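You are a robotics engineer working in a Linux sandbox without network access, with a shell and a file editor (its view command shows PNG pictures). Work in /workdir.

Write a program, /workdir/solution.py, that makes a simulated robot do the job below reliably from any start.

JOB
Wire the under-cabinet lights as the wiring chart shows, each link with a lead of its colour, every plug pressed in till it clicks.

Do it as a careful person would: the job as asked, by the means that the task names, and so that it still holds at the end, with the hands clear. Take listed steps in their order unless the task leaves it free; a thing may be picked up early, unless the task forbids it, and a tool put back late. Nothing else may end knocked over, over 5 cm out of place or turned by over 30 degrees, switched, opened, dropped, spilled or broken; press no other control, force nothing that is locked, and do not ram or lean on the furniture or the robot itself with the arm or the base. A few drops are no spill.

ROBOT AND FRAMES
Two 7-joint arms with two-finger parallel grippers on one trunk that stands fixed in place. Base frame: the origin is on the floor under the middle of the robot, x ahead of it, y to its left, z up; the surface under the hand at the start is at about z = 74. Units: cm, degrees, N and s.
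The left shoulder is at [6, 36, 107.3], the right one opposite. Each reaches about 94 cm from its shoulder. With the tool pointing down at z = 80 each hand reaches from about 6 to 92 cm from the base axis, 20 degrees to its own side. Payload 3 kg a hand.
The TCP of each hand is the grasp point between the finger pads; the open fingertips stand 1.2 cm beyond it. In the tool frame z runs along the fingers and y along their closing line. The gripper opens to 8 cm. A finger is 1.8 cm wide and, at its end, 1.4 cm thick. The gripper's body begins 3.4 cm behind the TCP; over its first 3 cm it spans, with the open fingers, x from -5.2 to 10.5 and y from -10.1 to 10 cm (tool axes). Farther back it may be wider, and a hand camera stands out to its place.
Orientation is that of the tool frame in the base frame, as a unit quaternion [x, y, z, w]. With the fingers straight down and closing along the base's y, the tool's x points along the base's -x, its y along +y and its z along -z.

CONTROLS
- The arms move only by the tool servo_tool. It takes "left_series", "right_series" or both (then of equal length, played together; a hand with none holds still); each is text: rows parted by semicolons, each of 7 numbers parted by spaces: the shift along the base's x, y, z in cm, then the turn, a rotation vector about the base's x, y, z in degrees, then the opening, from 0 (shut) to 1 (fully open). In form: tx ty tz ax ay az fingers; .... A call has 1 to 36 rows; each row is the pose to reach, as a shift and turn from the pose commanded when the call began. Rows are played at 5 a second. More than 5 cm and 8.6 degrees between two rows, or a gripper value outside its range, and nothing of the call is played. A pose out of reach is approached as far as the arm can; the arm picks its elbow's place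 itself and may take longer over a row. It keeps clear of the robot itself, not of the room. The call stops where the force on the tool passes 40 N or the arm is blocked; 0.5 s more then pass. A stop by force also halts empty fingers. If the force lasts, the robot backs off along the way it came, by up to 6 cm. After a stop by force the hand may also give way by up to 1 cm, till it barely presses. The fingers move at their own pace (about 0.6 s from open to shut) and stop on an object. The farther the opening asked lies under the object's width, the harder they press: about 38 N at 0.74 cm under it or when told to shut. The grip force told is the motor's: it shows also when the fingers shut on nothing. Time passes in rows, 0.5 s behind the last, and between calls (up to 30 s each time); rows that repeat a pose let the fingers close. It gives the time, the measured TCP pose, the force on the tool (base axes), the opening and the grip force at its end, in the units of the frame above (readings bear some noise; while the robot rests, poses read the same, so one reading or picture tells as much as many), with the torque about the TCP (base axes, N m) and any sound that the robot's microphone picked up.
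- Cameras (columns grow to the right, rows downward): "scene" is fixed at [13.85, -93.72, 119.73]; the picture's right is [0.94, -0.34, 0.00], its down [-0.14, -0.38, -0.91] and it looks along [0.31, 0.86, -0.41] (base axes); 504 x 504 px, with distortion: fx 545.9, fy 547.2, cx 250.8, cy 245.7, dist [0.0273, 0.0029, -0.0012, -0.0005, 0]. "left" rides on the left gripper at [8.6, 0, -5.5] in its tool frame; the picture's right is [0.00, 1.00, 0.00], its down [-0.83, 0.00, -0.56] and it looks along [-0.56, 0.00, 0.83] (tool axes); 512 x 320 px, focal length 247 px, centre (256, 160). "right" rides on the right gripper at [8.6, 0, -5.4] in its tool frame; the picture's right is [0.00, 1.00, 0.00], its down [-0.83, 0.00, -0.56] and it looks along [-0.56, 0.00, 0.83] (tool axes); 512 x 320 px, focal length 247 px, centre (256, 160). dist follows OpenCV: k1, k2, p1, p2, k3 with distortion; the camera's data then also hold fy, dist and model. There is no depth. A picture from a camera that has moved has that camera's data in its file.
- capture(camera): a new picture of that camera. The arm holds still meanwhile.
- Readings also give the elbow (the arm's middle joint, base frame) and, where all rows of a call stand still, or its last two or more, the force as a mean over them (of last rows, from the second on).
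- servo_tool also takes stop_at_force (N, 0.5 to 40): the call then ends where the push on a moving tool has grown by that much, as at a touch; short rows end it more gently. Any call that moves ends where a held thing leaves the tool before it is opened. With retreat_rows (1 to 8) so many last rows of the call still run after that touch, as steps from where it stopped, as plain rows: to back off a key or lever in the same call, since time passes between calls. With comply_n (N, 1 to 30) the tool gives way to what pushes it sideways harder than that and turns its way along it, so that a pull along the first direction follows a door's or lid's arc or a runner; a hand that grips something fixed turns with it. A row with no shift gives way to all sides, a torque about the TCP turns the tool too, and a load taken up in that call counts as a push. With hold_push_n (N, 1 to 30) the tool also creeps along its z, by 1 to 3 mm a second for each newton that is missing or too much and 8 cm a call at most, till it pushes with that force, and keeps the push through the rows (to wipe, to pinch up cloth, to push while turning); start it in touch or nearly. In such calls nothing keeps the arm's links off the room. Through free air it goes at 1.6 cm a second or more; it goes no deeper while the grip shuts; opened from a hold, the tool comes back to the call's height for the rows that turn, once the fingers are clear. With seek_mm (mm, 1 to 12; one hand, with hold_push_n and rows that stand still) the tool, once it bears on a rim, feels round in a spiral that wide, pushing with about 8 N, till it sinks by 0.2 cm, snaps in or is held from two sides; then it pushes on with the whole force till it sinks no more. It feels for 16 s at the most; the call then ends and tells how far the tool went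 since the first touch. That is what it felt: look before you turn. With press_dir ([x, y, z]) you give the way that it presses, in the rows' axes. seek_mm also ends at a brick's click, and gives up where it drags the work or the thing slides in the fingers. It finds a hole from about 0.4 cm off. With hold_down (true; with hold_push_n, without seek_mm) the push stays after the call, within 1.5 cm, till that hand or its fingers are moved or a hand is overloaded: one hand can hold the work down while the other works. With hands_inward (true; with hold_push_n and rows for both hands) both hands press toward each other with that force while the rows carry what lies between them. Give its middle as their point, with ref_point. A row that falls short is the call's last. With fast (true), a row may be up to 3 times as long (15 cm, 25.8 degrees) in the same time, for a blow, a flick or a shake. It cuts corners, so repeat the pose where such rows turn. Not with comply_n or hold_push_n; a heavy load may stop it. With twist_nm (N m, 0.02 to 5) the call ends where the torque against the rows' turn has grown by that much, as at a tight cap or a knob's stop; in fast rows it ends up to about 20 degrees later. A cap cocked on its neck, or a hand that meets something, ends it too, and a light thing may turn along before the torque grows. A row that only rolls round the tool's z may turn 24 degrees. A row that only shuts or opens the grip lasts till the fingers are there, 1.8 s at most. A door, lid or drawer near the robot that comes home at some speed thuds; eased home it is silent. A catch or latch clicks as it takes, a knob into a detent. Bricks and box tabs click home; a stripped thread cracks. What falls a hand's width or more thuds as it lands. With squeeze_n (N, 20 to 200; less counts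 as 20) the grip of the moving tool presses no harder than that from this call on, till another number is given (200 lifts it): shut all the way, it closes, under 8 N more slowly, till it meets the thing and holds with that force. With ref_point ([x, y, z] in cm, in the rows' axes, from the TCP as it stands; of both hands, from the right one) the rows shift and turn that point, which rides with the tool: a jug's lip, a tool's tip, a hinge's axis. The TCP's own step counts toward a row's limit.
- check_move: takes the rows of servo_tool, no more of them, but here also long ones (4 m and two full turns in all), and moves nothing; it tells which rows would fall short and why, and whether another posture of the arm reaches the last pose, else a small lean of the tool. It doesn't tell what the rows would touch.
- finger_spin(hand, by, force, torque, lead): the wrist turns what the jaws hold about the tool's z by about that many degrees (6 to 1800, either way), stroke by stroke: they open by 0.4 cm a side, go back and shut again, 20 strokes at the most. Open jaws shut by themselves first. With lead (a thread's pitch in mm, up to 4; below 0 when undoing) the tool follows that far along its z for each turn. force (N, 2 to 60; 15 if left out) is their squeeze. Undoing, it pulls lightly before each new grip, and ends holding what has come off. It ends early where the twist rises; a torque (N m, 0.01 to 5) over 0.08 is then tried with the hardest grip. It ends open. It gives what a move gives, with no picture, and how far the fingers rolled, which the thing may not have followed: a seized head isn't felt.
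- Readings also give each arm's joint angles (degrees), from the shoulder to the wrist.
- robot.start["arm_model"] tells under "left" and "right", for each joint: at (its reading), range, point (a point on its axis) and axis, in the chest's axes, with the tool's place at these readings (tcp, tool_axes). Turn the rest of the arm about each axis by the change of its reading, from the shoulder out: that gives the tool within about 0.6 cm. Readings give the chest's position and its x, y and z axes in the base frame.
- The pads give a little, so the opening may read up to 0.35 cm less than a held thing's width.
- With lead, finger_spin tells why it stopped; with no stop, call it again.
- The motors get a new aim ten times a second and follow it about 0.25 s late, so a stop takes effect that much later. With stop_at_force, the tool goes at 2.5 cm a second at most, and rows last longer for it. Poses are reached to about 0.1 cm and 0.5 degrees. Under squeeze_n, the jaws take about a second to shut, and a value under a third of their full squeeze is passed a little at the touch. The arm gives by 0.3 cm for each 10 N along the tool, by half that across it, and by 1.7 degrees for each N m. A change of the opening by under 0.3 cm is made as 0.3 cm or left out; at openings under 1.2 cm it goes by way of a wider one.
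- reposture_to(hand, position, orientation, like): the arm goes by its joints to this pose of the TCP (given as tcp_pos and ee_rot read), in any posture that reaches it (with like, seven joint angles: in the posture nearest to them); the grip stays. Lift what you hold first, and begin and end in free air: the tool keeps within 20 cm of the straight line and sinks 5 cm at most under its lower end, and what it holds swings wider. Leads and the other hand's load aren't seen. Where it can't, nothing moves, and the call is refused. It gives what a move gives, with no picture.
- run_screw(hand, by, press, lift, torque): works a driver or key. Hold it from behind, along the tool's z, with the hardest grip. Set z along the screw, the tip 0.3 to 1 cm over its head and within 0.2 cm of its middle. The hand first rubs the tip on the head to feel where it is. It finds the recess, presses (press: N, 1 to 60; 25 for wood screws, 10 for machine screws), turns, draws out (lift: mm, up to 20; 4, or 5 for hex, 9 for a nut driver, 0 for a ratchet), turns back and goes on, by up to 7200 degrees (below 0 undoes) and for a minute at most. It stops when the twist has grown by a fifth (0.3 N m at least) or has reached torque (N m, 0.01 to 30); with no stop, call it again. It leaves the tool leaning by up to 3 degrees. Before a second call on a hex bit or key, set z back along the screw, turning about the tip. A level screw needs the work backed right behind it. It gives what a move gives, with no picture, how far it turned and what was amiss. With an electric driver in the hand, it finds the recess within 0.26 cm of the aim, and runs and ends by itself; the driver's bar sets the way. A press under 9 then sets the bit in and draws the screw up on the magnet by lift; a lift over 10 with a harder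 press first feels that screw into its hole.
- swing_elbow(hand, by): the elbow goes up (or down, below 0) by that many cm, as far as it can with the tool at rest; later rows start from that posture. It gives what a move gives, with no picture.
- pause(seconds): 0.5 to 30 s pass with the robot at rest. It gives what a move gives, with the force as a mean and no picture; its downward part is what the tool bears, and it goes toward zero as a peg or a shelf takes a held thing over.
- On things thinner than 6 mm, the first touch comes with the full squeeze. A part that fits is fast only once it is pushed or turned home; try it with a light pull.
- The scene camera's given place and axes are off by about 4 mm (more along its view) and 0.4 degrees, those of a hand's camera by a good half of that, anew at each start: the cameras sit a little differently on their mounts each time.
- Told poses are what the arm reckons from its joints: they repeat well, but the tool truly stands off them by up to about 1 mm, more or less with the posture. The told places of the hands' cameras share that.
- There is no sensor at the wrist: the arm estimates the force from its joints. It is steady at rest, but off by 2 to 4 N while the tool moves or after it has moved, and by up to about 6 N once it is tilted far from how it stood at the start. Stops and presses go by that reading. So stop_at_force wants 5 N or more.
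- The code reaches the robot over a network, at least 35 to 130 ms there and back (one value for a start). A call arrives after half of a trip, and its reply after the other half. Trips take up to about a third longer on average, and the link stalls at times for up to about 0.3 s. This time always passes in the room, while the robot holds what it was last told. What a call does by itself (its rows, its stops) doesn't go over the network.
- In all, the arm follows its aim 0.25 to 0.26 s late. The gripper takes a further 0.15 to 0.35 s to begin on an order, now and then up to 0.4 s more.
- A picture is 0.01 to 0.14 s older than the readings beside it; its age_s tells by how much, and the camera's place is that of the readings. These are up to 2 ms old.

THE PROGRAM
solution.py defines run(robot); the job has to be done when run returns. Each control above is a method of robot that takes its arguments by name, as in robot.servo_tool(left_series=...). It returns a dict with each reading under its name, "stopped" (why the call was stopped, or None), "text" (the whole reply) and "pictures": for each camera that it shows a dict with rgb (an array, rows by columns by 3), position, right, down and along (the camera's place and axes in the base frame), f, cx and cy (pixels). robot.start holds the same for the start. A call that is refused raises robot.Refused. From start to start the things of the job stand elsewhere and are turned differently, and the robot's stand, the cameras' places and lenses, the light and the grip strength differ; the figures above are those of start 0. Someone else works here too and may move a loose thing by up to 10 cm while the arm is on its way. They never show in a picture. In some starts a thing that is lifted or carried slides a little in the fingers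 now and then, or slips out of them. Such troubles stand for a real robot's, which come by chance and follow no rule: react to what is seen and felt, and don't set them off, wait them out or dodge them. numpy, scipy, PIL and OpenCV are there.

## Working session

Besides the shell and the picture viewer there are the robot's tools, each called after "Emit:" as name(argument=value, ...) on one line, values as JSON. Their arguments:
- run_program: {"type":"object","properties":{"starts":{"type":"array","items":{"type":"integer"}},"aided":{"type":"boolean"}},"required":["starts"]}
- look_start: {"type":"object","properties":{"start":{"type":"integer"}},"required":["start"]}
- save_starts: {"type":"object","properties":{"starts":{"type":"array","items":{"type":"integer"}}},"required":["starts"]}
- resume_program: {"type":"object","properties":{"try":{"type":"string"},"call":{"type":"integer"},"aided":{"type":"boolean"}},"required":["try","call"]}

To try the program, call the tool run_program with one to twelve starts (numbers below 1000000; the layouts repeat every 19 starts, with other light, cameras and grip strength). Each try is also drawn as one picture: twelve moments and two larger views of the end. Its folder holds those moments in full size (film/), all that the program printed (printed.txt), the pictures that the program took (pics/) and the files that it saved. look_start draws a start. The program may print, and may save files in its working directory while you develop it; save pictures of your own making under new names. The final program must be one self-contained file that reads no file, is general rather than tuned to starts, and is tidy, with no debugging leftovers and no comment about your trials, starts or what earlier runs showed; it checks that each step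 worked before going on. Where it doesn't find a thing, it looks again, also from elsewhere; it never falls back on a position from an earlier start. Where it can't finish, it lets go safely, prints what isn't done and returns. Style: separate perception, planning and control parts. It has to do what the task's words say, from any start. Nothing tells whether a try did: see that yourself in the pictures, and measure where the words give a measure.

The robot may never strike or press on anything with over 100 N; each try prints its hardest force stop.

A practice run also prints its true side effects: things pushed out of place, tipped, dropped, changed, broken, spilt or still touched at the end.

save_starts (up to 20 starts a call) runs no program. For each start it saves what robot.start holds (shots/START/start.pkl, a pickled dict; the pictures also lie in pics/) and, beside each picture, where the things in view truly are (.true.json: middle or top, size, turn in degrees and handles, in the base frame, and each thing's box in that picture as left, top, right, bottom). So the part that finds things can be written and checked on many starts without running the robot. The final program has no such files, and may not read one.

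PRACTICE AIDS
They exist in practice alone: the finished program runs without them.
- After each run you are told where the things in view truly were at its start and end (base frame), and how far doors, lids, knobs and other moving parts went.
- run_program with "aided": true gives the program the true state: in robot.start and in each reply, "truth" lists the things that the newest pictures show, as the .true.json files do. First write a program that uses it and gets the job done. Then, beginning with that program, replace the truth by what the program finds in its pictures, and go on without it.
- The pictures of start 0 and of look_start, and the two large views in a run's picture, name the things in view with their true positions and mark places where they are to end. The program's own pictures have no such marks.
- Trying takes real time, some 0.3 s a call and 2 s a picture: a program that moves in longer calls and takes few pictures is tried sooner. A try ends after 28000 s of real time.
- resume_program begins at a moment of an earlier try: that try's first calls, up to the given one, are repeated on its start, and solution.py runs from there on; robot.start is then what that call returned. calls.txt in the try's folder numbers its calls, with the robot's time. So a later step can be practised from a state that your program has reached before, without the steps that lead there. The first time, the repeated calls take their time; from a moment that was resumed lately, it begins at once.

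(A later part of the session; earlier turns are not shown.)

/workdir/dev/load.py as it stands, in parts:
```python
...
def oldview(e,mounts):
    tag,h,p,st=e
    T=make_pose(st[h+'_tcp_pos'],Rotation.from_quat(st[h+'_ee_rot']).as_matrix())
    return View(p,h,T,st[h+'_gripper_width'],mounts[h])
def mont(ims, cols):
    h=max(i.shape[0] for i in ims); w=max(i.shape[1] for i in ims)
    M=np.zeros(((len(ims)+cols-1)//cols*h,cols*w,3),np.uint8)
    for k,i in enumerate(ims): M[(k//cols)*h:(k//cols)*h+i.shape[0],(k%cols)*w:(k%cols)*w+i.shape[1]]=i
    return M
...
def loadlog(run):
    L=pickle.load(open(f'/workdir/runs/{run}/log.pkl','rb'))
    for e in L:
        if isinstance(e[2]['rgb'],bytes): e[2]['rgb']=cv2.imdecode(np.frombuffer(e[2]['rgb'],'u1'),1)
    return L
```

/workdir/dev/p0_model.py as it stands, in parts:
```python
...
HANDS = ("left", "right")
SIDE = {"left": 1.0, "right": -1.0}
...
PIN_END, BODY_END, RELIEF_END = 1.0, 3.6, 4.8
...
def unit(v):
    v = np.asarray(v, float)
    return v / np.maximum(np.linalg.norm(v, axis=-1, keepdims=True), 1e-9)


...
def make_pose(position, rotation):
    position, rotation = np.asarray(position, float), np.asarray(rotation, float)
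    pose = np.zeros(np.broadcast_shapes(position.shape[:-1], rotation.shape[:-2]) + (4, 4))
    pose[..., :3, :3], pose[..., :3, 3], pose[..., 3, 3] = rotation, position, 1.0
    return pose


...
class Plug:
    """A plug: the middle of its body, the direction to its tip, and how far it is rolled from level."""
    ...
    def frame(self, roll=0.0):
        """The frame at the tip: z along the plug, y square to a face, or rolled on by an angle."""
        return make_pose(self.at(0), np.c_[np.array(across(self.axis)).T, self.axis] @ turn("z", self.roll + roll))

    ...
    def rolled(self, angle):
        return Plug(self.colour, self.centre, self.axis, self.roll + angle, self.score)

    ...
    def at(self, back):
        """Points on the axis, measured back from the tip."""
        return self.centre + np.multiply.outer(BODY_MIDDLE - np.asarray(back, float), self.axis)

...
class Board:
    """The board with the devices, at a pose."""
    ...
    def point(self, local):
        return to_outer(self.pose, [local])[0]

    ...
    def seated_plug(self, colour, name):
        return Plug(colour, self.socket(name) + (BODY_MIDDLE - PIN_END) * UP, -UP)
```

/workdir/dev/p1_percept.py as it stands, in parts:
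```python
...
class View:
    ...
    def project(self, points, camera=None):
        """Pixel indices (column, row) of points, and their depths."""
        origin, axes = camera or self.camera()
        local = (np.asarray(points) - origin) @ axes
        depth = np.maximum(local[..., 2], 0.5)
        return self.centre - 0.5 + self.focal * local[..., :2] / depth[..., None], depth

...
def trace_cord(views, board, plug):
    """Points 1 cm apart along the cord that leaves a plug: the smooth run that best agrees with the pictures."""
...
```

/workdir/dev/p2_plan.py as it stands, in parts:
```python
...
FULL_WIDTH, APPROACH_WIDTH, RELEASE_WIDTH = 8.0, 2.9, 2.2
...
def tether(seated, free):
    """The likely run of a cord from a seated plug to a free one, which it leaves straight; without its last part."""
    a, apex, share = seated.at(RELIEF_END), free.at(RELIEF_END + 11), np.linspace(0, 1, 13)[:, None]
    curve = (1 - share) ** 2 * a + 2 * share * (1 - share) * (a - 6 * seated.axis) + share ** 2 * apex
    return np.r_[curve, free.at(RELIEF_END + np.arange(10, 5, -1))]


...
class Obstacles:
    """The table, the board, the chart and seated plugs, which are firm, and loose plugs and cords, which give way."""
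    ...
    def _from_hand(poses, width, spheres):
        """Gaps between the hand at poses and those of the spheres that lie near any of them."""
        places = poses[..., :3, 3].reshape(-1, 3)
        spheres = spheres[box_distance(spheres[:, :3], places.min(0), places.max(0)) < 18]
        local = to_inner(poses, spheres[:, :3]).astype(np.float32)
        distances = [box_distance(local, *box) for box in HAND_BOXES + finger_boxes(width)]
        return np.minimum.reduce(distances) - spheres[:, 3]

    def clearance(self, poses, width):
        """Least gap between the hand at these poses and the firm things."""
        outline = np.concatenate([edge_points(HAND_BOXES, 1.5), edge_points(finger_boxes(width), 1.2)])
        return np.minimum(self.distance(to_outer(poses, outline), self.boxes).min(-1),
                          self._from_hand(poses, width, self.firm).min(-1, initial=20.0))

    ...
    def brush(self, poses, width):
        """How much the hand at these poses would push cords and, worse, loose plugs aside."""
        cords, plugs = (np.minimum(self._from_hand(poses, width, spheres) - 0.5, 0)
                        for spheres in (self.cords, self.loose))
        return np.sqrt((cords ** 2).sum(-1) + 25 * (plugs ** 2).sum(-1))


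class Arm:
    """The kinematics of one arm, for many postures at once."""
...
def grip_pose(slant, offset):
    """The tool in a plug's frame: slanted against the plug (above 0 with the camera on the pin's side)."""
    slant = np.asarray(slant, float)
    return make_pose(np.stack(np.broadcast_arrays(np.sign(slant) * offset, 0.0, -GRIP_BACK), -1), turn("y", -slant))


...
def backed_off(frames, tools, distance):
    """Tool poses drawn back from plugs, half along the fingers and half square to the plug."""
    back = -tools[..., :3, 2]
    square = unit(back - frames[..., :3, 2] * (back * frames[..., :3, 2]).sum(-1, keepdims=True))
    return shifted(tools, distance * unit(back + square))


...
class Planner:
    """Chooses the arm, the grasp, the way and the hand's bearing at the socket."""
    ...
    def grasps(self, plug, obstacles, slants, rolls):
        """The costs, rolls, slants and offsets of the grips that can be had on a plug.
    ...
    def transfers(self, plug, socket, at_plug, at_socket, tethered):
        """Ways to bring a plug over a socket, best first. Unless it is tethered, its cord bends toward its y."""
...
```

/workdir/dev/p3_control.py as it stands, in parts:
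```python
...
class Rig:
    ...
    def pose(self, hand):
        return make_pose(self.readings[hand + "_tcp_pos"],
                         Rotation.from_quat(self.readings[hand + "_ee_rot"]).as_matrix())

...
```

```bash
cd /workdir && cat > tmp/h.py <<'E'
exec(open('/workdir/dev/load.py').read())
import re,collections
def arms_for(start):
    s=pickle.load(open(f'/workdir/shots/{start%19}/start.pkl','rb'))
    chest=make_pose(s['chest position'],np.array(s['chest axes']).T)
    return {h:Arm(s['arm_model'][h],chest,SIDE[h]) for h in HANDS}
def bplug(B,c,p,a,roll=0): return Plug(c,B.point(p),unit(B.pose[:3,:3]@np.array(a,float)),roll)
FLAT=[(150,(60,5.92,74,0),[(-1.5,-8.6,0.9),(-0.21,-0.98,-0.05),-29]),(150,(60,5.92,74,0),[(-3.4,-7.0,1.1),(-0.34,-0.94,-0.06),-42]),
(150,(60,5.92,74,0),[(-4.3,-6.5,0.9),(-0.66,-0.75,-0.05),-38]),(105,(65,1,74,0),[(-6.7,-3.9,1.2),(-0.8,0.59,-0.11),15]),
(105,(65,1,74,0),[(-3.1,0.6,0.9),(-0.28,0.95,-0.12),2]),(105,(65,1,74,0),[(-6.2,-3.3,1.0),(-0.74,0.66,-0.13),14]),(105,(65,1,74,0),[(-3.5,6.4,0.8),(-0.1,0.99,-0.03),-12])]
E
cat > tmp/t73.py <<'E'
exec(open('/workdir/tmp/h.py').read())
for st,b,(p,a,r) in FLAT:
    B=Board(*b); pl=bplug(B,'white',p,a,r); A=B.seated_plug('white','hub 2'); O=Obstacles(B,[A]); P=Planner(arms_for(st))
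    print(st,p,a,'lying',pl.lying)
    pl=pl.rolled(-pl.roll)
    for slant in (42,60,75,90,105,-60,-75,-90):
        out=[]
        for roll in np.r_[np.arange(-30,31,10),180+np.arange(-30,31,10)]:
            fr=pl.frame(roll)
            best=None
            for off in (0.93,1.1):
                tool=fr@grip_pose(slant,off)
                if tool[2,2]>-0.3: continue
                c=O.clearance(tool[None],APPROACH_WIDTH)[0]
                best=c if best is None else max(best,c)
            if best is not None: out.append('%d:%.1f'%(roll,best))
        print('  ',slant,' '.join(out))
E
python tmp/t73.py
```

```text
150 (-1.5, -8.6, 0.9) (-0.21, -0.98, -0.05) lying True
   42 150:-3.6 160:-3.4 170:-3.4 180:-3.1 190:-2.5 200:-1.8 210:-2.6
   60 150:-2.1 160:-1.8 170:-1.6 180:-1.4 190:-1.3 200:-0.7 210:-1.5
   75 150:-1.5 160:-1.5 170:-1.3 180:-1.3 190:-0.9 200:-0.5 210:-0.7
   90 150:-1.5 160:-1.1 170:-1.0 180:-1.1 190:-0.8 200:-0.5 210:-0.6
   105 150:-1.5 160:-0.9 170:-0.9 180:-0.8 190:-0.8 200:-0.5 210:-1.0
   -60 -30:-2.1 -20:-1.8 -10:-1.6 0:-1.4 10:-1.3 20:-1.1 30:-1.5
   -75 -30:-1.5 -20:-1.5 -10:-1.3 0:-1.3 10:-0.9 20:-0.5 30:-0.7
   -90 -30:-1.5 -20:-1.1 -10:-1.0 0:-1.1 10:-0.8 20:-0.5 30:-0.6
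150 (-3.4, -7.0, 1.1) (-0.34, -0.94, -0.06) lying False
   42 150:-3.6 160:-3.5 170:-3.2 180:-2.9 190:-2.2 200:-1.4 210:-2.3
   60 150:-1.6 160:-1.8 170:-1.3 180:-0.7 190:-0.2 200:-0.2 210:-1.2
   75 150:-2.0 160:-1.3 170:-0.5 180:-0.1 190:0.2 200:-0.1 210:-0.5
   90 150:-1.4 160:-0.9 170:-0.4 180:0.1 190:0.1 200:0.0 210:-0.4
   105 150:-1.1 160:-0.6 170:-0.2 180:0.0 190:0.3 200:-0.1 210:-0.9
   -60 -30:-1.6 -20:-1.8 -10:-1.3 0:-1.1 10:-0.8 20:-0.8 30:-1.2
   -75 -30:-2.0 -20:-1.3 -10:-0.5 0:-0.1 10:0.2 20:-0.1 30:-0.5
   -90 -30:-1.4 -20:-0.9 -10:-0.4 0:0.1 10:0.1 20:0.0 30:-0.4
150 (-4.3, -6.5, 0.9) (-0.66, -0.75, -0.05) lying True
   42 150:-2.8 160:-2.8 170:-2.6 180:-2.2 190:-1.7 200:-1.2 210:-2.6
   60 150:-1.9 160:-1.6 170:-1.5 180:-0.7 190:-0.4 200:-0.4 210:-1.5
   75 150:-1.5 160:-1.3 170:-0.6 180:0.4 190:0.2 200:-0.3 210:-0.7
   90 150:-1.2 160:-1.2 170:-0.3 180:0.8 190:0.3 200:-0.2 210:-0.6
   105 150:-1.2 160:-0.9 170:-0.7 180:0.6 190:0.1 200:-0.4 210:-1.0
   -60 -30:-2.0 -20:-2.0 -10:-1.8 0:-1.7 10:-1.9 20:-2.0 30:-1.8
   -75 -30:-1.5 -20:-1.3 -10:-0.6 0:0.2 10:-0.0 20:-0.4 30:-0.7
   -90 -30:-1.2 -20:-1.2 -10:-0.3 0:0.8 10:0.3 20:-0.2 30:-0.6
105 (-6.7, -3.9, 1.2) (-0.8, 0.59, -0.11) lying False
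   42 150:-2.0 160:-0.3 170:-0.8 180:-1.9 190:-2.7 200:-3.1 210:-3.4
   60 150:-0.9 160:-0.0 170:0.4 180:0.1 190:-1.7 200:-1.6 210:-1.8
   75 150:-0.3 160:0.1 170:0.6 180:1.0 190:-0.8 200:-1.7 210:-2.0
   90 150:-0.3 160:0.1 170:0.6 180:1.1 190:-0.2 200:-1.3 210:-2.0
   105 150:-0.9 160:-0.0 170:0.4 180:0.9 190:0.2 200:-0.6 210:-1.4
   -60 -30:-0.9 -20:-0.0 -10:0.1 0:-0.2 10:-1.7 20:-1.6 30:-1.8
   -75 -30:-0.3 -20:0.1 -10:0.6 0:1.0 10:-0.8 20:-1.7 30:-2.0
   -90 -30:-0.3 -20:0.1 -10:0.6 0:1.1 10:-0.2 20:-1.3 30:-2.0
105 (-3.1, 0.6, 0.9) (-0.28, 0.95, -0.12) lying True
   42 150:-2.2 160:-1.2 170:-1.3 180:-1.9 190:-2.3 200:-2.5 210:-2.5
   60 150:-1.1 160:-0.3 170:-0.7 180:-1.7 190:-2.3 200:-2.6 210:-2.8
   75 150:-0.6 160:-0.2 170:-0.1 180:-0.3 190:-0.7 200:-1.1 210:-1.9
   90 150:-0.6 160:-0.2 170:-0.1 180:-0.2 190:-0.7 200:-1.5 210:-1.6
   105 150:-1.2 160:-0.3 170:0.1 180:-0.2 190:-1.4 200:-1.5 210:-1.8
   -60 -30:-1.1 -20:-0.3 -10:-0.7 0:-1.7 10:-2.3 20:-2.6 30:-2.8
   -75 -30:-0.6 -20:-0.2 -10:-0.1 0:-0.3 10:-0.7 20:-1.1 30:-1.9
   -90 -30:-0.6 -20:-0.2 -10:-0.1 0:-0.2 10:-0.7 20:-1.5 30:-1.6
105 (-6.2, -3.3, 1.0) (-0.74, 0.66, -0.13) lying False
   42 150:-2.1 160:-0.4 170:-1.3 180:-2.3 190:-3.2 200:-3.6 210:-3.7
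   60 150:-1.0 160:-0.2 170:0.2 180:-0.0 190:-1.6 200:-1.5 210:-2.0
   75 150:-0.5 160:-0.1 170:0.4 180:0.8 190:-1.0 200:-1.9 210:-1.7
   90 150:-0.5 160:-0.1 170:0.4 180:0.9 190:-0.5 200:-2.0 210:-1.8
   105 150:-1.1 160:-0.2 170:0.2 180:0.7 190:-0.4 200:-1.8 210:-2.1
   -60 -30:-1.0 -20:-0.2 -10:0.2 0:-0.0 10:-1.6 20:-1.5 30:-2.0
   -75 -30:-0.5 -20:-0.1 -10:0.4 0:0.8 10:-1.0 20:-1.9 30:-1.7
   -90 -30:-0.5 -20:-0.1 -10:0.4 0:0.9 10:-0.5 20:-2.0 30:-1.8
105 (-3.5, 6.4, 0.8) (-0.1, 0.99, -0.03) lying True
   42 150:-2.8 160:-1.1 170:-1.0 180:-1.7 190:-2.0 200:-2.4 210:-2.8
   60 150:-1.7 160:-0.5 170:-0.1 180:-0.7 190:-1.7 200:-1.5 210:-1.8
   75 150:-0.9 160:-0.4 170:0.1 180:0.3 190:-0.9 200:-1.9 210:-1.4
   90 150:-0.7 160:-0.3 170:0.2 180:0.3 190:-0.7 200:-1.2 210:-1.7
   105 150:-1.1 160:-0.5 170:0.0 180:0.4 190:-0.9 200:-0.9 210:-1.3
   -60 -30:-1.7 -20:-0.5 -10:-0.1 0:-0.7 10:-1.7 20:-1.5 30:-1.8
   -75 -30:-0.9 -20:-0.4 -10:0.1 0:0.3 10:-0.9 20:-1.9 30:-1.4
   -90 -30:-0.7 -20:-0.3 -10:0.2 0:0.3 10:-0.7 20:-1.2 30:-1.7
```

```bash
cd /workdir && cat > tmp/t74.py <<'E'
exec(open('/workdir/tmp/h.py').read())
Plug.lying=property(lambda s:False)
Planner.FAIR_COST=30
if len(sys.argv)>1: Planner.UPRIGHT_SLANTS.update({-88:2.0})
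for st,b,(p,a,r) in FLAT:
    B=Board(*b); pl=bplug(B,'white',p,a,r); A=B.seated_plug('white','hub 2'); P=Planner(arms_for(st))
    O1=Obstacles(B,[A],[],[tether(A,pl)]); O2=Obstacles(B,[A])
    G=P.grasps(pl,O1,P.UPRIGHT_SLANTS,range(0,360,15))
    print(st,p,a,r,'grasps',[(round(g[0],1),int(g[1]),int(g[2]),float(g[3])) for g in sorted(G)[:6]])
    for sock in ('range IN','hub 3','nook IN','hub 1','hub IN'):
        t0=time.time(); T=P.transfers(pl,sock,O1,O2,True)
        print('   ',sock,len(T),[(t.entry.hand[0],round(t.entry.cost,1),round(np.degrees(np.arctan2(-t.grip[0,2],t.grip[2,2]))),t.leans) for t in T[:3]],'%.0fs'%(time.time()-t0))
E
(python tmp/t74.py > tmp/o1.txt &  python tmp/t74.py x > tmp/o2.txt; wait); cat tmp/o1.txt; echo; cat tmp/o2.txt
```

```text
150 (-1.5, -8.6, 0.9) (-0.21, -0.98, -0.05) -29 grasps []
    range IN 0 [] 0s
    hub 3 0 [] 0s
    nook IN 0 [] 0s
    hub 1 0 [] 0s
    hub IN 0 [] 0s
150 (-3.4, -7.0, 1.1) (-0.34, -0.94, -0.06) -42 grasps []
    range IN 0 [] 0s
    hub 3 0 [] 0s
    nook IN 0 [] 0s
    hub 1 0 [] 0s
    hub IN 0 [] 0s
150 (-4.3, -6.5, 0.9) (-0.66, -0.75, -0.05) -38 grasps []
    range IN 0 [] 0s
    hub 3 0 [] 0s
    nook IN 0 [] 0s
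    hub 1 0 [] 0s
    hub IN 0 [] 0s
105 (-6.7, -3.9, 1.2) (-0.8, 0.59, -0.11) 15 grasps [(np.float64(1.2), 165, 72, 0.93), (np.float64(1.6), 345, -72, 0.93)]
    range IN 0 [] 1s
    hub 3 24 [('l', np.float64(2.3), -72, np.False_), ('l', np.float64(2.4), -72, np.False_), ('l', np.float64(2.4), -72, np.False_)] 1s
    nook IN 20 [('l', np.float64(2.3), -72, np.False_), ('l', np.float64(2.4), -72, np.False_), ('l', np.float64(2.5), -72, np.False_)] 1s
    hub 1 25 [('r', np.float64(2.3), -72, np.False_), ('l', np.float64(2.3), -72, np.False_), ('r', np.float64(2.4), -72, np.False_)] 1s
    hub IN 28 [('r', np.float64(2.3), -72, np.False_), ('l', np.float64(2.4), -72, np.False_), ('l', np.float64(2.4), -72, np.False_)] 1s
105 (-3.1, 0.6, 0.9) (-0.28, 0.95, -0.12) 2 grasps []
    range IN 0 [] 0s
    hub 3 0 [] 0s
    nook IN 0 [] 0s
    hub 1 0 [] 0s
    hub IN 0 [] 0s
105 (-6.2, -3.3, 1.0) (-0.74, 0.66, -0.13) 14 grasps [(np.float64(1.2), 165, 72, 0.93), (np.float64(1.7), 345, -72, 0.93)]
    range IN 0 [] 1s
    hub 3 25 [('l', np.float64(2.4), -72, np.False_), ('l', np.float64(2.4), -72, np.False_), ('l', np.float64(2.5), -72, np.False_)] 1s
    nook IN 20 [('l', np.float64(2.4), -72, np.False_), ('l', np.float64(2.4), -72, np.False_), ('l', np.float64(2.6), -72, np.False_)] 1s
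    hub 1 25 [('r', np.float64(2.4), -72, np.False_), ('l', np.float64(2.4), -72, np.False_), ('r', np.float64(2.4), -72, np.False_)] 1s
    hub IN 28 [('r', np.float64(2.4), -72, np.False_), ('l', np.float64(2.4), -72, np.False_), ('l', np.float64(2.4), -72, np.False_)] 1s
105 (-3.5, 6.4, 0.8) (-0.1, 0.99, -0.03) -12 grasps []
    range IN 0 [] 0s
    hub 3 0 [] 0s
    nook IN 0 [] 0s
    hub 1 0 [] 0s
    hub IN 0 [] 0s

150 (-1.5, -8.6, 0.9) (-0.21, -0.98, -0.05) -29 grasps []
    range IN 0 [] 0s
    hub 3 0 [] 0s
    nook IN 0 [] 0s
    hub 1 0 [] 0s
    hub IN 0 [] 0s
150 (-3.4, -7.0, 1.1) (-0.34, -0.94, -0.06) -42 grasps []
    range IN 0 [] 0s
    hub 3 0 [] 0s
    nook IN 0 [] 0s
    hub 1 0 [] 0s
    hub IN 0 [] 0s
150 (-4.3, -6.5, 0.9) (-0.66, -0.75, -0.05) -38 grasps []
    range IN 0 [] 0s
    hub 3 0 [] 0s
    nook IN 0 [] 0s
    hub 1 0 [] 0s
    hub IN 0 [] 0s
105 (-6.7, -3.9, 1.2) (-0.8, 0.59, -0.11) 15 grasps [(np.float64(1.2), 165, 72, 0.93), (np.float64(1.6), 345, -72, 0.93), (np.float64(2.1), 345, -88, 0.93)]
    range IN 0 [] 1s
    hub 3 39 [('l', np.float64(2.3), -72, np.False_), ('l', np.float64(2.4), -72, np.False_), ('l', np.float64(2.4), -72, np.False_)] 1s
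    nook IN 31 [('l', np.float64(2.3), -72, np.False_), ('l', np.float64(2.4), -72, np.False_), ('l', np.float64(2.5), -72, np.False_)] 1s
    hub 1 36 [('r', np.float64(2.3), -72, np.False_), ('l', np.float64(2.3), -72, np.False_), ('r', np.float64(2.4), -72, np.False_)] 1s
    hub IN 40 [('r', np.float64(2.3), -72, np.False_), ('l', np.float64(2.4), -72, np.False_), ('l', np.float64(2.4), -72, np.False_)] 1s
105 (-3.1, 0.6, 0.9) (-0.28, 0.95, -0.12) 2 grasps []
    range IN 0 [] 0s
    hub 3 0 [] 0s
    nook IN 0 [] 0s
    hub 1 0 [] 0s
    hub IN 0 [] 0s
105 (-6.2, -3.3, 1.0) (-0.74, 0.66, -0.13) 14 grasps [(np.float64(1.2), 165, 72, 0.93), (np.float64(1.7), 345, -72, 0.93), (np.float64(2.1), 345, -88, 0.93)]
    range IN 0 [] 1s
    hub 3 40 [('l', np.float64(2.4), -72, np.False_), ('l', np.float64(2.4), -72, np.False_), ('l', np.float64(2.5), -72, np.False_)] 1s
    nook IN 31 [('l', np.float64(2.4), -72, np.False_), ('l', np.float64(2.4), -72, np.False_), ('l', np.float64(2.6), -72, np.False_)] 1s
    hub 1 36 [('r', np.float64(2.4), -72, np.False_), ('l', np.float64(2.4), -72, np.False_), ('r', np.float64(2.4), -72, np.False_)] 1s
    hub IN 40 [('r', np.float64(2.4), -72, np.False_), ('l', np.float64(2.4), -72, np.False_), ('l', np.float64(2.4), -72, np.False_)] 1s
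105 (-3.5, 6.4, 0.8) (-0.1, 0.99, -0.03) -12 grasps []
    range IN 0 [] 0s
    hub 3 0 [] 0s
    nook IN 0 [] 0s
    hub 1 0 [] 0s
    hub IN 0 [] 0s
```

```bash
cd /workdir && cat >> tmp/h.py <<'E'
def steps(run):
    t=open(f'/workdir/runs/{run}/trace.txt').read(); m=re.search(r'\nboard \[(.*?)\] \d+ \d+ (\{.*\})',t)
    B=Board(*np.array(m[1].split(),float)); mounts=eval(m[2],{'array':np.array}); return B,mounts,t.split('=====')[1:]
def step_views(L,mounts,s,until='\nfree'):
    return [oldview(L[int(i)],mounts) for i in re.findall(r'capture (?:left|right) #(\d+)',s.split(until)[0])]
E
cat > tmp/t75.py <<'E'
# traced cord against the straight guess
exec(open('/workdir/tmp/h.py').read())
ims=[]
for run in sys.argv[1:]:
    B,mounts,S=steps(run); L=loadlog(run); n=0
    for s in S:
        fr=re.search(r'\nfree (\[.*)',s); m=re.search(r'mine az (\S+) tilt (\d+)',s); link=eval(re.match(r' (\(.*?\))',s)[1])
        if not fr or not m or n>=6: continue
        F=[f for f in eval(fr[1]) if abs(np.degrees(np.arccos(-f[1][2]))-int(m[2]))<2 and f[0][2]<4]
        if not F: continue
        n+=1
        V=step_views(L,mounts,s); pl=bplug(B,link[0],*F[0][:3]); A=B.seated_plug(link[0],link[1]); t0=time.time()
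        c=trace_cord(V,B,pl); dt=time.time()-t0
        dev=np.linalg.norm(c-pl.at(RELIEF_END+np.arange(21)),axis=1)
        print(run,link[1],'tilt',m[2],'dev at 4,6,8,10,12',dev[[4,6,8,10,12]].round(1),'end to seated %.1f'%np.linalg.norm(c[-1]-A.at(RELIEF_END)),'%.1fs'%dt)
        v=V[1]; im=np.ascontiguousarray(v.rgb[:,:,::-1]).copy()
        for q,col in ((c,(0,0,255)),(tether(A,pl),(255,128,0))):
            for p in v.project(q)[0]: cv2.circle(im,(int(p[0]),int(p[1])),2,col,-1)
        ims.append(im[::-1,::-1][:260,96:416])
cv2.imwrite('/workdir/tmp/v.png',mont(ims,6))
E
python tmp/t75.py 050_start150 050_start105 050_start110 050_start147
```

```text
050_start150 hub 2 tilt 57 dev at 4,6,8,10,12 [0.4 0.6 1.6 3.9 6.2] end to seated 13.2 0.4s
050_start150 hub 2 tilt 58 dev at 4,6,8,10,12 [ 1.2  2.4  4.5  7.4 10.8] end to seated 3.8 0.3s
050_start150 hub 2 tilt 87 dev at 4,6,8,10,12 [ 1.1  2.6  4.8  7.5 11. ] end to seated 3.8 0.2s
050_start150 hub 2 tilt 87 dev at 4,6,8,10,12 [ 1.1  2.8  4.8  7.6 11.2] end to seated 3.4 0.3s
050_start150 hub 2 tilt 87 dev at 4,6,8,10,12 [ 1.1  2.6  5.   8.1 11.5] end to seated 3.6 0.2s
050_start150 hub 2 tilt 89 dev at 4,6,8,10,12 [0.3 0.4 0.4 0.6 2.3] end to seated 18.7 0.2s
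050_start105 hub 2 tilt 53 dev at 4,6,8,10,12 [0.7 1.1 1.2 1.7 4.3] end to seated 11.9 0.2s
050_start105 hub 2 tilt 84 dev at 4,6,8,10,12 [0.3 0.4 0.3 0.7 1.9] end to seated 3.7 0.2s
050_start105 hub 2 tilt 83 dev at 4,6,8,10,12 [0.5 0.8 0.9 1.1 2.5] end to seated 4.4 0.2s
050_start105 hub 2 tilt 82 dev at 4,6,8,10,12 [0.4 0.4 0.3 0.4 1.4] end to seated 4.4 0.2s
050_start105 hub 2 tilt 78 dev at 4,6,8,10,12 [0.6 1.1 1.5 1.9 3. ] end to seated 13.7 0.2s
050_start105 hub 2 tilt 90 dev at 4,6,8,10,12 [1.  1.7 2.  1.8 2.2] end to seated 17.9 0.2s
050_start110 hub 2 tilt 31 dev at 4,6,8,10,12 [0.2 0.4 0.8 1.  1.1] end to seated 5.4 0.2s
050_start110 hub 1 tilt 52 dev at 4,6,8,10,12 [0.2 0.7 2.4 5.  7.7] end to seated 12.1 0.2s
050_start110 hub 3 tilt 53 dev at 4,6,8,10,12 [0.6 0.8 0.7 2.3 4.5] end to seated 16.8 0.2s
050_start110 dimmer OUT tilt 53 dev at 4,6,8,10,12 [0.4 0.9 1.5 2.1 3.3] end to seated 4.7 0.2s
050_start110 driver OUT tilt 52 dev at 4,6,8,10,12 [0.3 0.6 0.6 1.7 4. ] end to seated 16.5 0.2s
050_start110 corner IN tilt 50 dev at 4,6,8,10,12 [0.4 0.2 0.4 0.9 2.2] end to seated 4.7 0.2s
050_start147 hub 2 tilt 53 dev at 4,6,8,10,12 [0.3 0.8 2.  4.6 7.7] end to seated 11.3 0.2s
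050_start147 hub 1 tilt 24 dev at 4,6,8,10,12 [0.3 0.4 0.7 1.  1.8] end to seated 16.6 0.2s
050_start147 hub 3 tilt 10 dev at 4,6,8,10,12 [0.4 0.7 1.  1.1 0.9] end to seated 18.4 0.2s
050_start147 dimmer OUT tilt 51 dev at 4,6,8,10,12 [0.2 0.3 0.6 1.1 2.5] end to seated 4.6 0.2s
050_start147 driver OUT tilt 44 dev at 4,6,8,10,12 [ 1.9  3.9  6.7  9.9 11.4] end to seated 11.8 0.2s
050_start147 corner IN tilt 50 dev at 4,6,8,10,12 [0.2 0.1 0.4 1.  2.6] end to seated 4.9 0.2s
```

View /workdir/tmp/v.png

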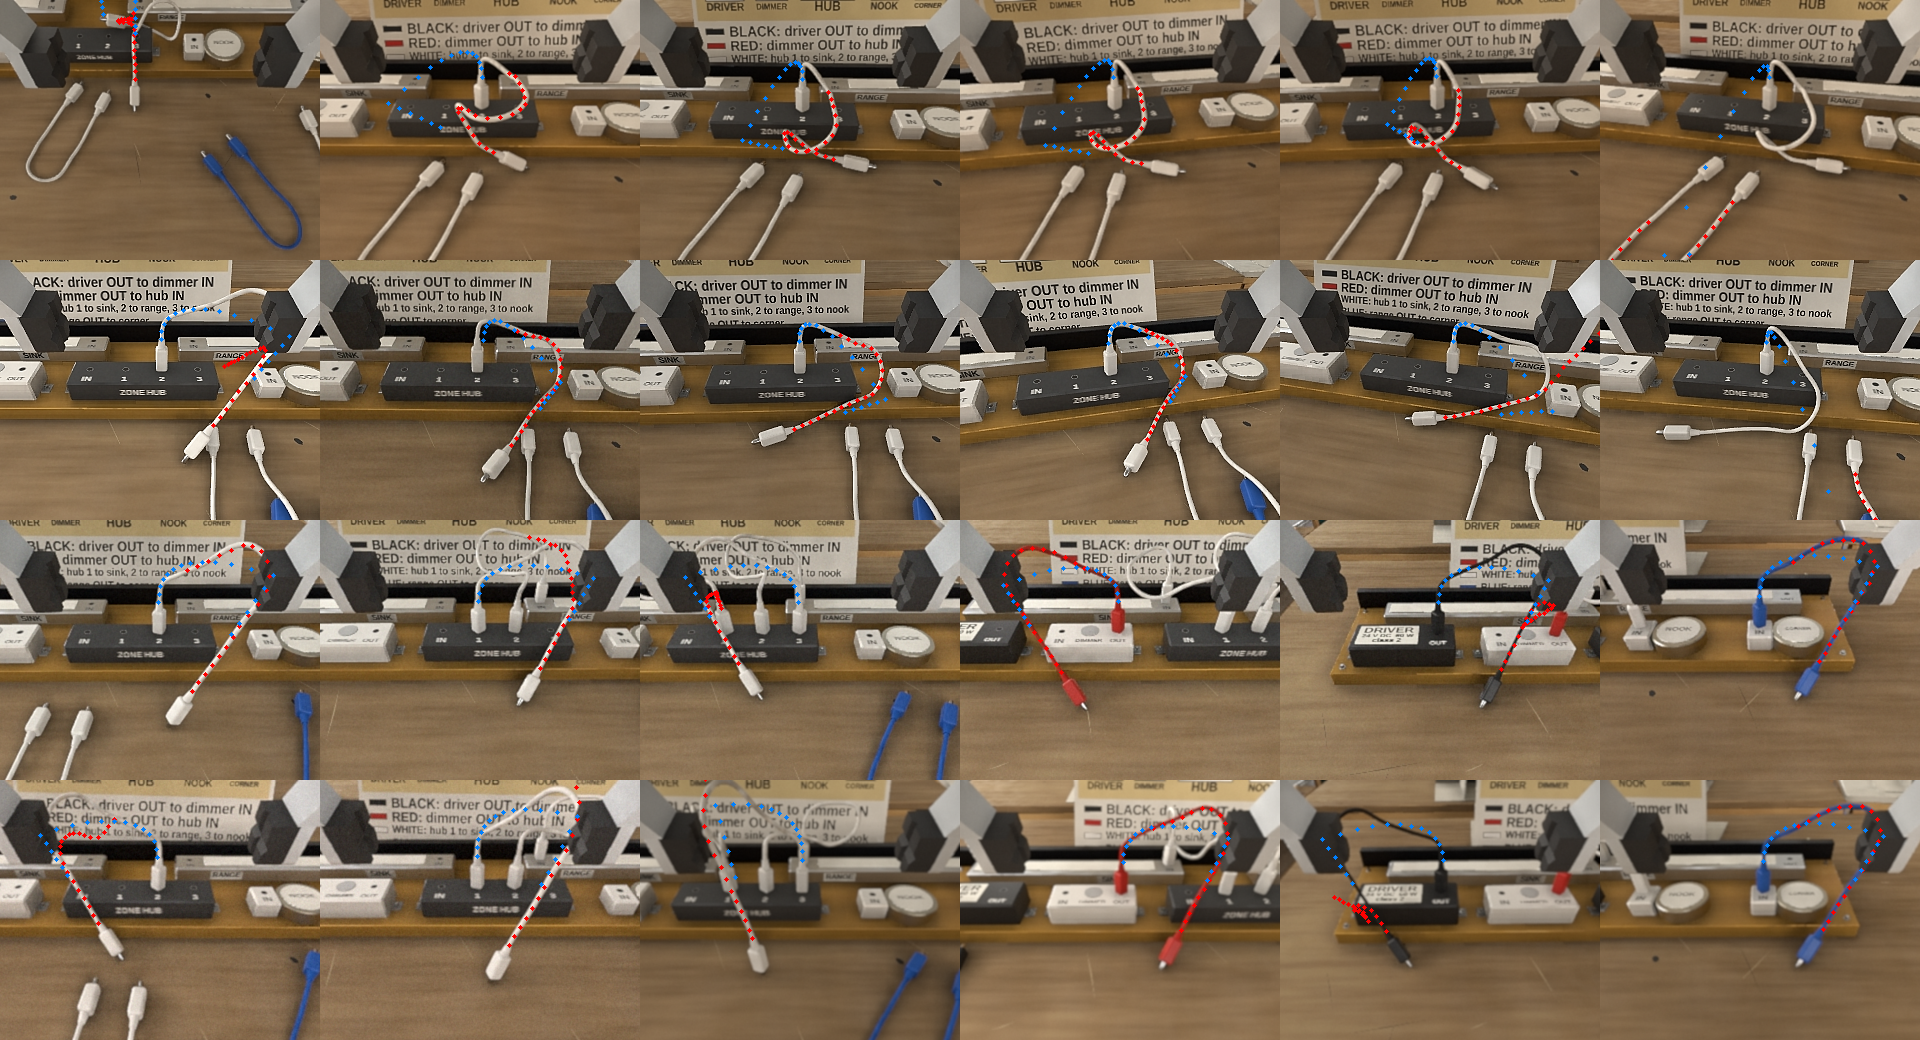

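```bash
cd /workdir && cat > tmp/t76.py <<'E'
# brush of the grasps that were made, with the traced and the guessed cord
exec(open('/workdir/tmp/h.py').read())
import os
for run in sorted(sum(([os.path.basename(d) for d in glob.glob(f'/workdir/runs/{p}*')] for p in sys.argv[1:]),[])):
    try: B,mounts,S=steps(run); L=loadlog(run)
    except Exception as e: continue
    for s in S:
        fr=re.search(r'\nfree (\[.*)',s); m=re.search(r'mine az (\S+) tilt (\d+)',s); link=eval(re.match(r' (\(.*?\))',s)[1])
        t=re.search(r'\ntransfer (\w+) (\S+) slant (\S+) offset (\S+).*?grasp z \[(.*?)\]',s)
        if not fr or not t or 'RESEAT' in s or 'LAY' in s: continue
        F=[f for f in eval(fr[1]) if f[1][2]<-0.25 and f[0][2]<4 and f[3]>0.7]
        if not F: continue
        V=step_views(L,mounts,s); pl=bplug(B,link[0],*F[0][:3]); A=B.seated_plug(link[0],link[1])
        c=trace_cord(V,B,pl); ok=np.linalg.norm(c[-1]-A.at(RELIEF_END))<5.5
        z=np.array(t[5].split(),float); g=grip_pose(float(t[3]),float(t[4]))
        frs=np.array([pl.frame(r) for r in range(0,360,3)]); k=((frs@g)[:,:3,2]@z).argmax(); f=frs[k]; tool=f@g
        P=np.array([tool]+[backed_off(f,tool,d) for d in (1.5,3.5,6,9)])
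        out=[]
        for cord in (tether(A,pl),c[5:]):
            O=Obstacles(B,[A],[],[cord]); out.append('%.1f/%.1f'%(O.brush(P,APPROACH_WIDTH).max(),O._from_hand(P,APPROACH_WIDTH,O.cords).min()))
        w=re.search(r"stop_at_force': 8.*\n(?:    .*\n)*.* w (\S+)",s); sb=re.search('SETBACK (.*)',s)
        print(run,link[1],'tilt %.0f'%np.degrees(np.arccos(-pl.axis[2])),'s',t[3],'guess',out[0],'trace',out[1] if ok else '-',w and w[1],sb[1] if sb else '',flush=True)
E
(python tmp/t76.py 050 045 > tmp/o1.txt & python tmp/t76.py 034 031 > tmp/o2.txt; wait); cat tmp/o1.txt tmp/o2.txt | awk '$0 !~ /trace - /  || /fing|plug/' | cut -c1-130; cat tmp/o1.txt tmp/o2.txt | wc -l
```

```text
050_start100 dimmer OUT tilt 48 s 50 guess 0.0/1.1 trace 0.0/0.5 1.24 
050_start100 driver OUT tilt 52 s -72 guess 0.3/0.3 trace 2.1/-0.9 1.22 
050_start100 corner IN tilt 52 s 50 guess 0.0/1.1 trace 0.0/0.7 1.24 
050_start105 hub 2 tilt 53 s 42 guess 1.2/-0.3 trace - 0.0 the fingers hold no plug
050_start105 dimmer OUT tilt 53 s 50 guess 0.0/1.1 trace 0.1/0.4 1.21 
050_start105 driver OUT tilt 39 s 50 guess 0.0/1.1 trace 0.0/1.5 1.24 
050_start105 corner IN tilt 49 s 42 guess 0.1/0.4 trace 0.3/0.2 1.21 
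050_start110 hub 2 tilt 32 s 42 guess 0.1/0.4 trace 0.6/-0.0 1.23 
050_start110 dimmer OUT tilt 53 s 50 guess 0.0/1.1 trace 0.2/0.4 1.22 
050_start110 corner IN tilt 50 s 42 guess 0.1/0.4 trace 0.4/0.2 1.22 
050_start119 dimmer OUT tilt 49 s 50 guess 0.0/1.1 trace 0.0/1.0 1.24 
050_start119 driver OUT tilt 53 s -72 guess 0.3/0.3 trace 2.3/-1.0 1.21 
050_start119 corner IN tilt 52 s 50 guess 0.0/0.6 trace 0.0/0.7 1.24 
050_start147 dimmer OUT tilt 51 s 50 guess 0.0/1.1 trace 0.0/0.9 1.26 
050_start147 corner IN tilt 50 s 50 guess 0.0/0.5 trace 0.0/0.9 1.26 
050_start150 hub 2 tilt 58 s 42 guess 0.2/0.4 trace 6.6/-2.3 0.0 the fingers hold no plug
050_start150 dimmer OUT tilt 52 s 50 guess 0.3/0.2 trace 0.0/0.6 1.26 
050_start150 corner IN tilt 52 s 50 guess 0.0/1.1 trace 0.0/0.6 1.22 
050_start150 hub 2 tilt 65 s 50 guess 0.0/1.1 trace - 3.48 something is in the fingers' way
050_start150 hub 2 tilt 66 s 60 guess 0.0/0.9 trace 0.0/1.2 3.51 something is in the fingers' way
031_start114 hub 1 tilt 42 s -60 guess 2.7/-1.2 trace - 1.57 the plug has slipped in the fingers
031_start114 dimmer OUT tilt 48 s 50 guess 0.0/0.8 trace 0.0/0.8 1.24 
031_start114 corner IN tilt 49 s 42 guess 0.5/0.1 trace 0.5/0.0 1.22 
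031_start121 dimmer OUT tilt 44 s 50 guess 0.0/1.1 trace 0.0/0.5 1.23 
031_start124 dimmer OUT tilt 52 s 50 guess 0.0/1.0 trace 0.1/0.4 1.22 
031_start124 driver OUT tilt 68 s -72 guess 0.2/0.3 trace 1.3/-0.5 0.0 the fingers hold no plug
031_start129 corner IN tilt 49 s 42 guess 0.1/0.4 trace 0.5/0.0 1.22 
031_start130 dimmer OUT tilt 51 s 50 guess 0.0/1.1 trace 0.0/0.8 1.22 
031_start130 corner IN tilt 51 s 42 guess 0.1/0.4 trace 0.9/-0.2 1.26 
031_start131 dimmer OUT tilt 52 s 42 guess 0.1/0.4 trace 0.7/-0.1 1.24 
031_start131 driver OUT tilt 2 s 34 guess 1.0/-0.4 trace 1.9/-0.7 1.22 
130
```

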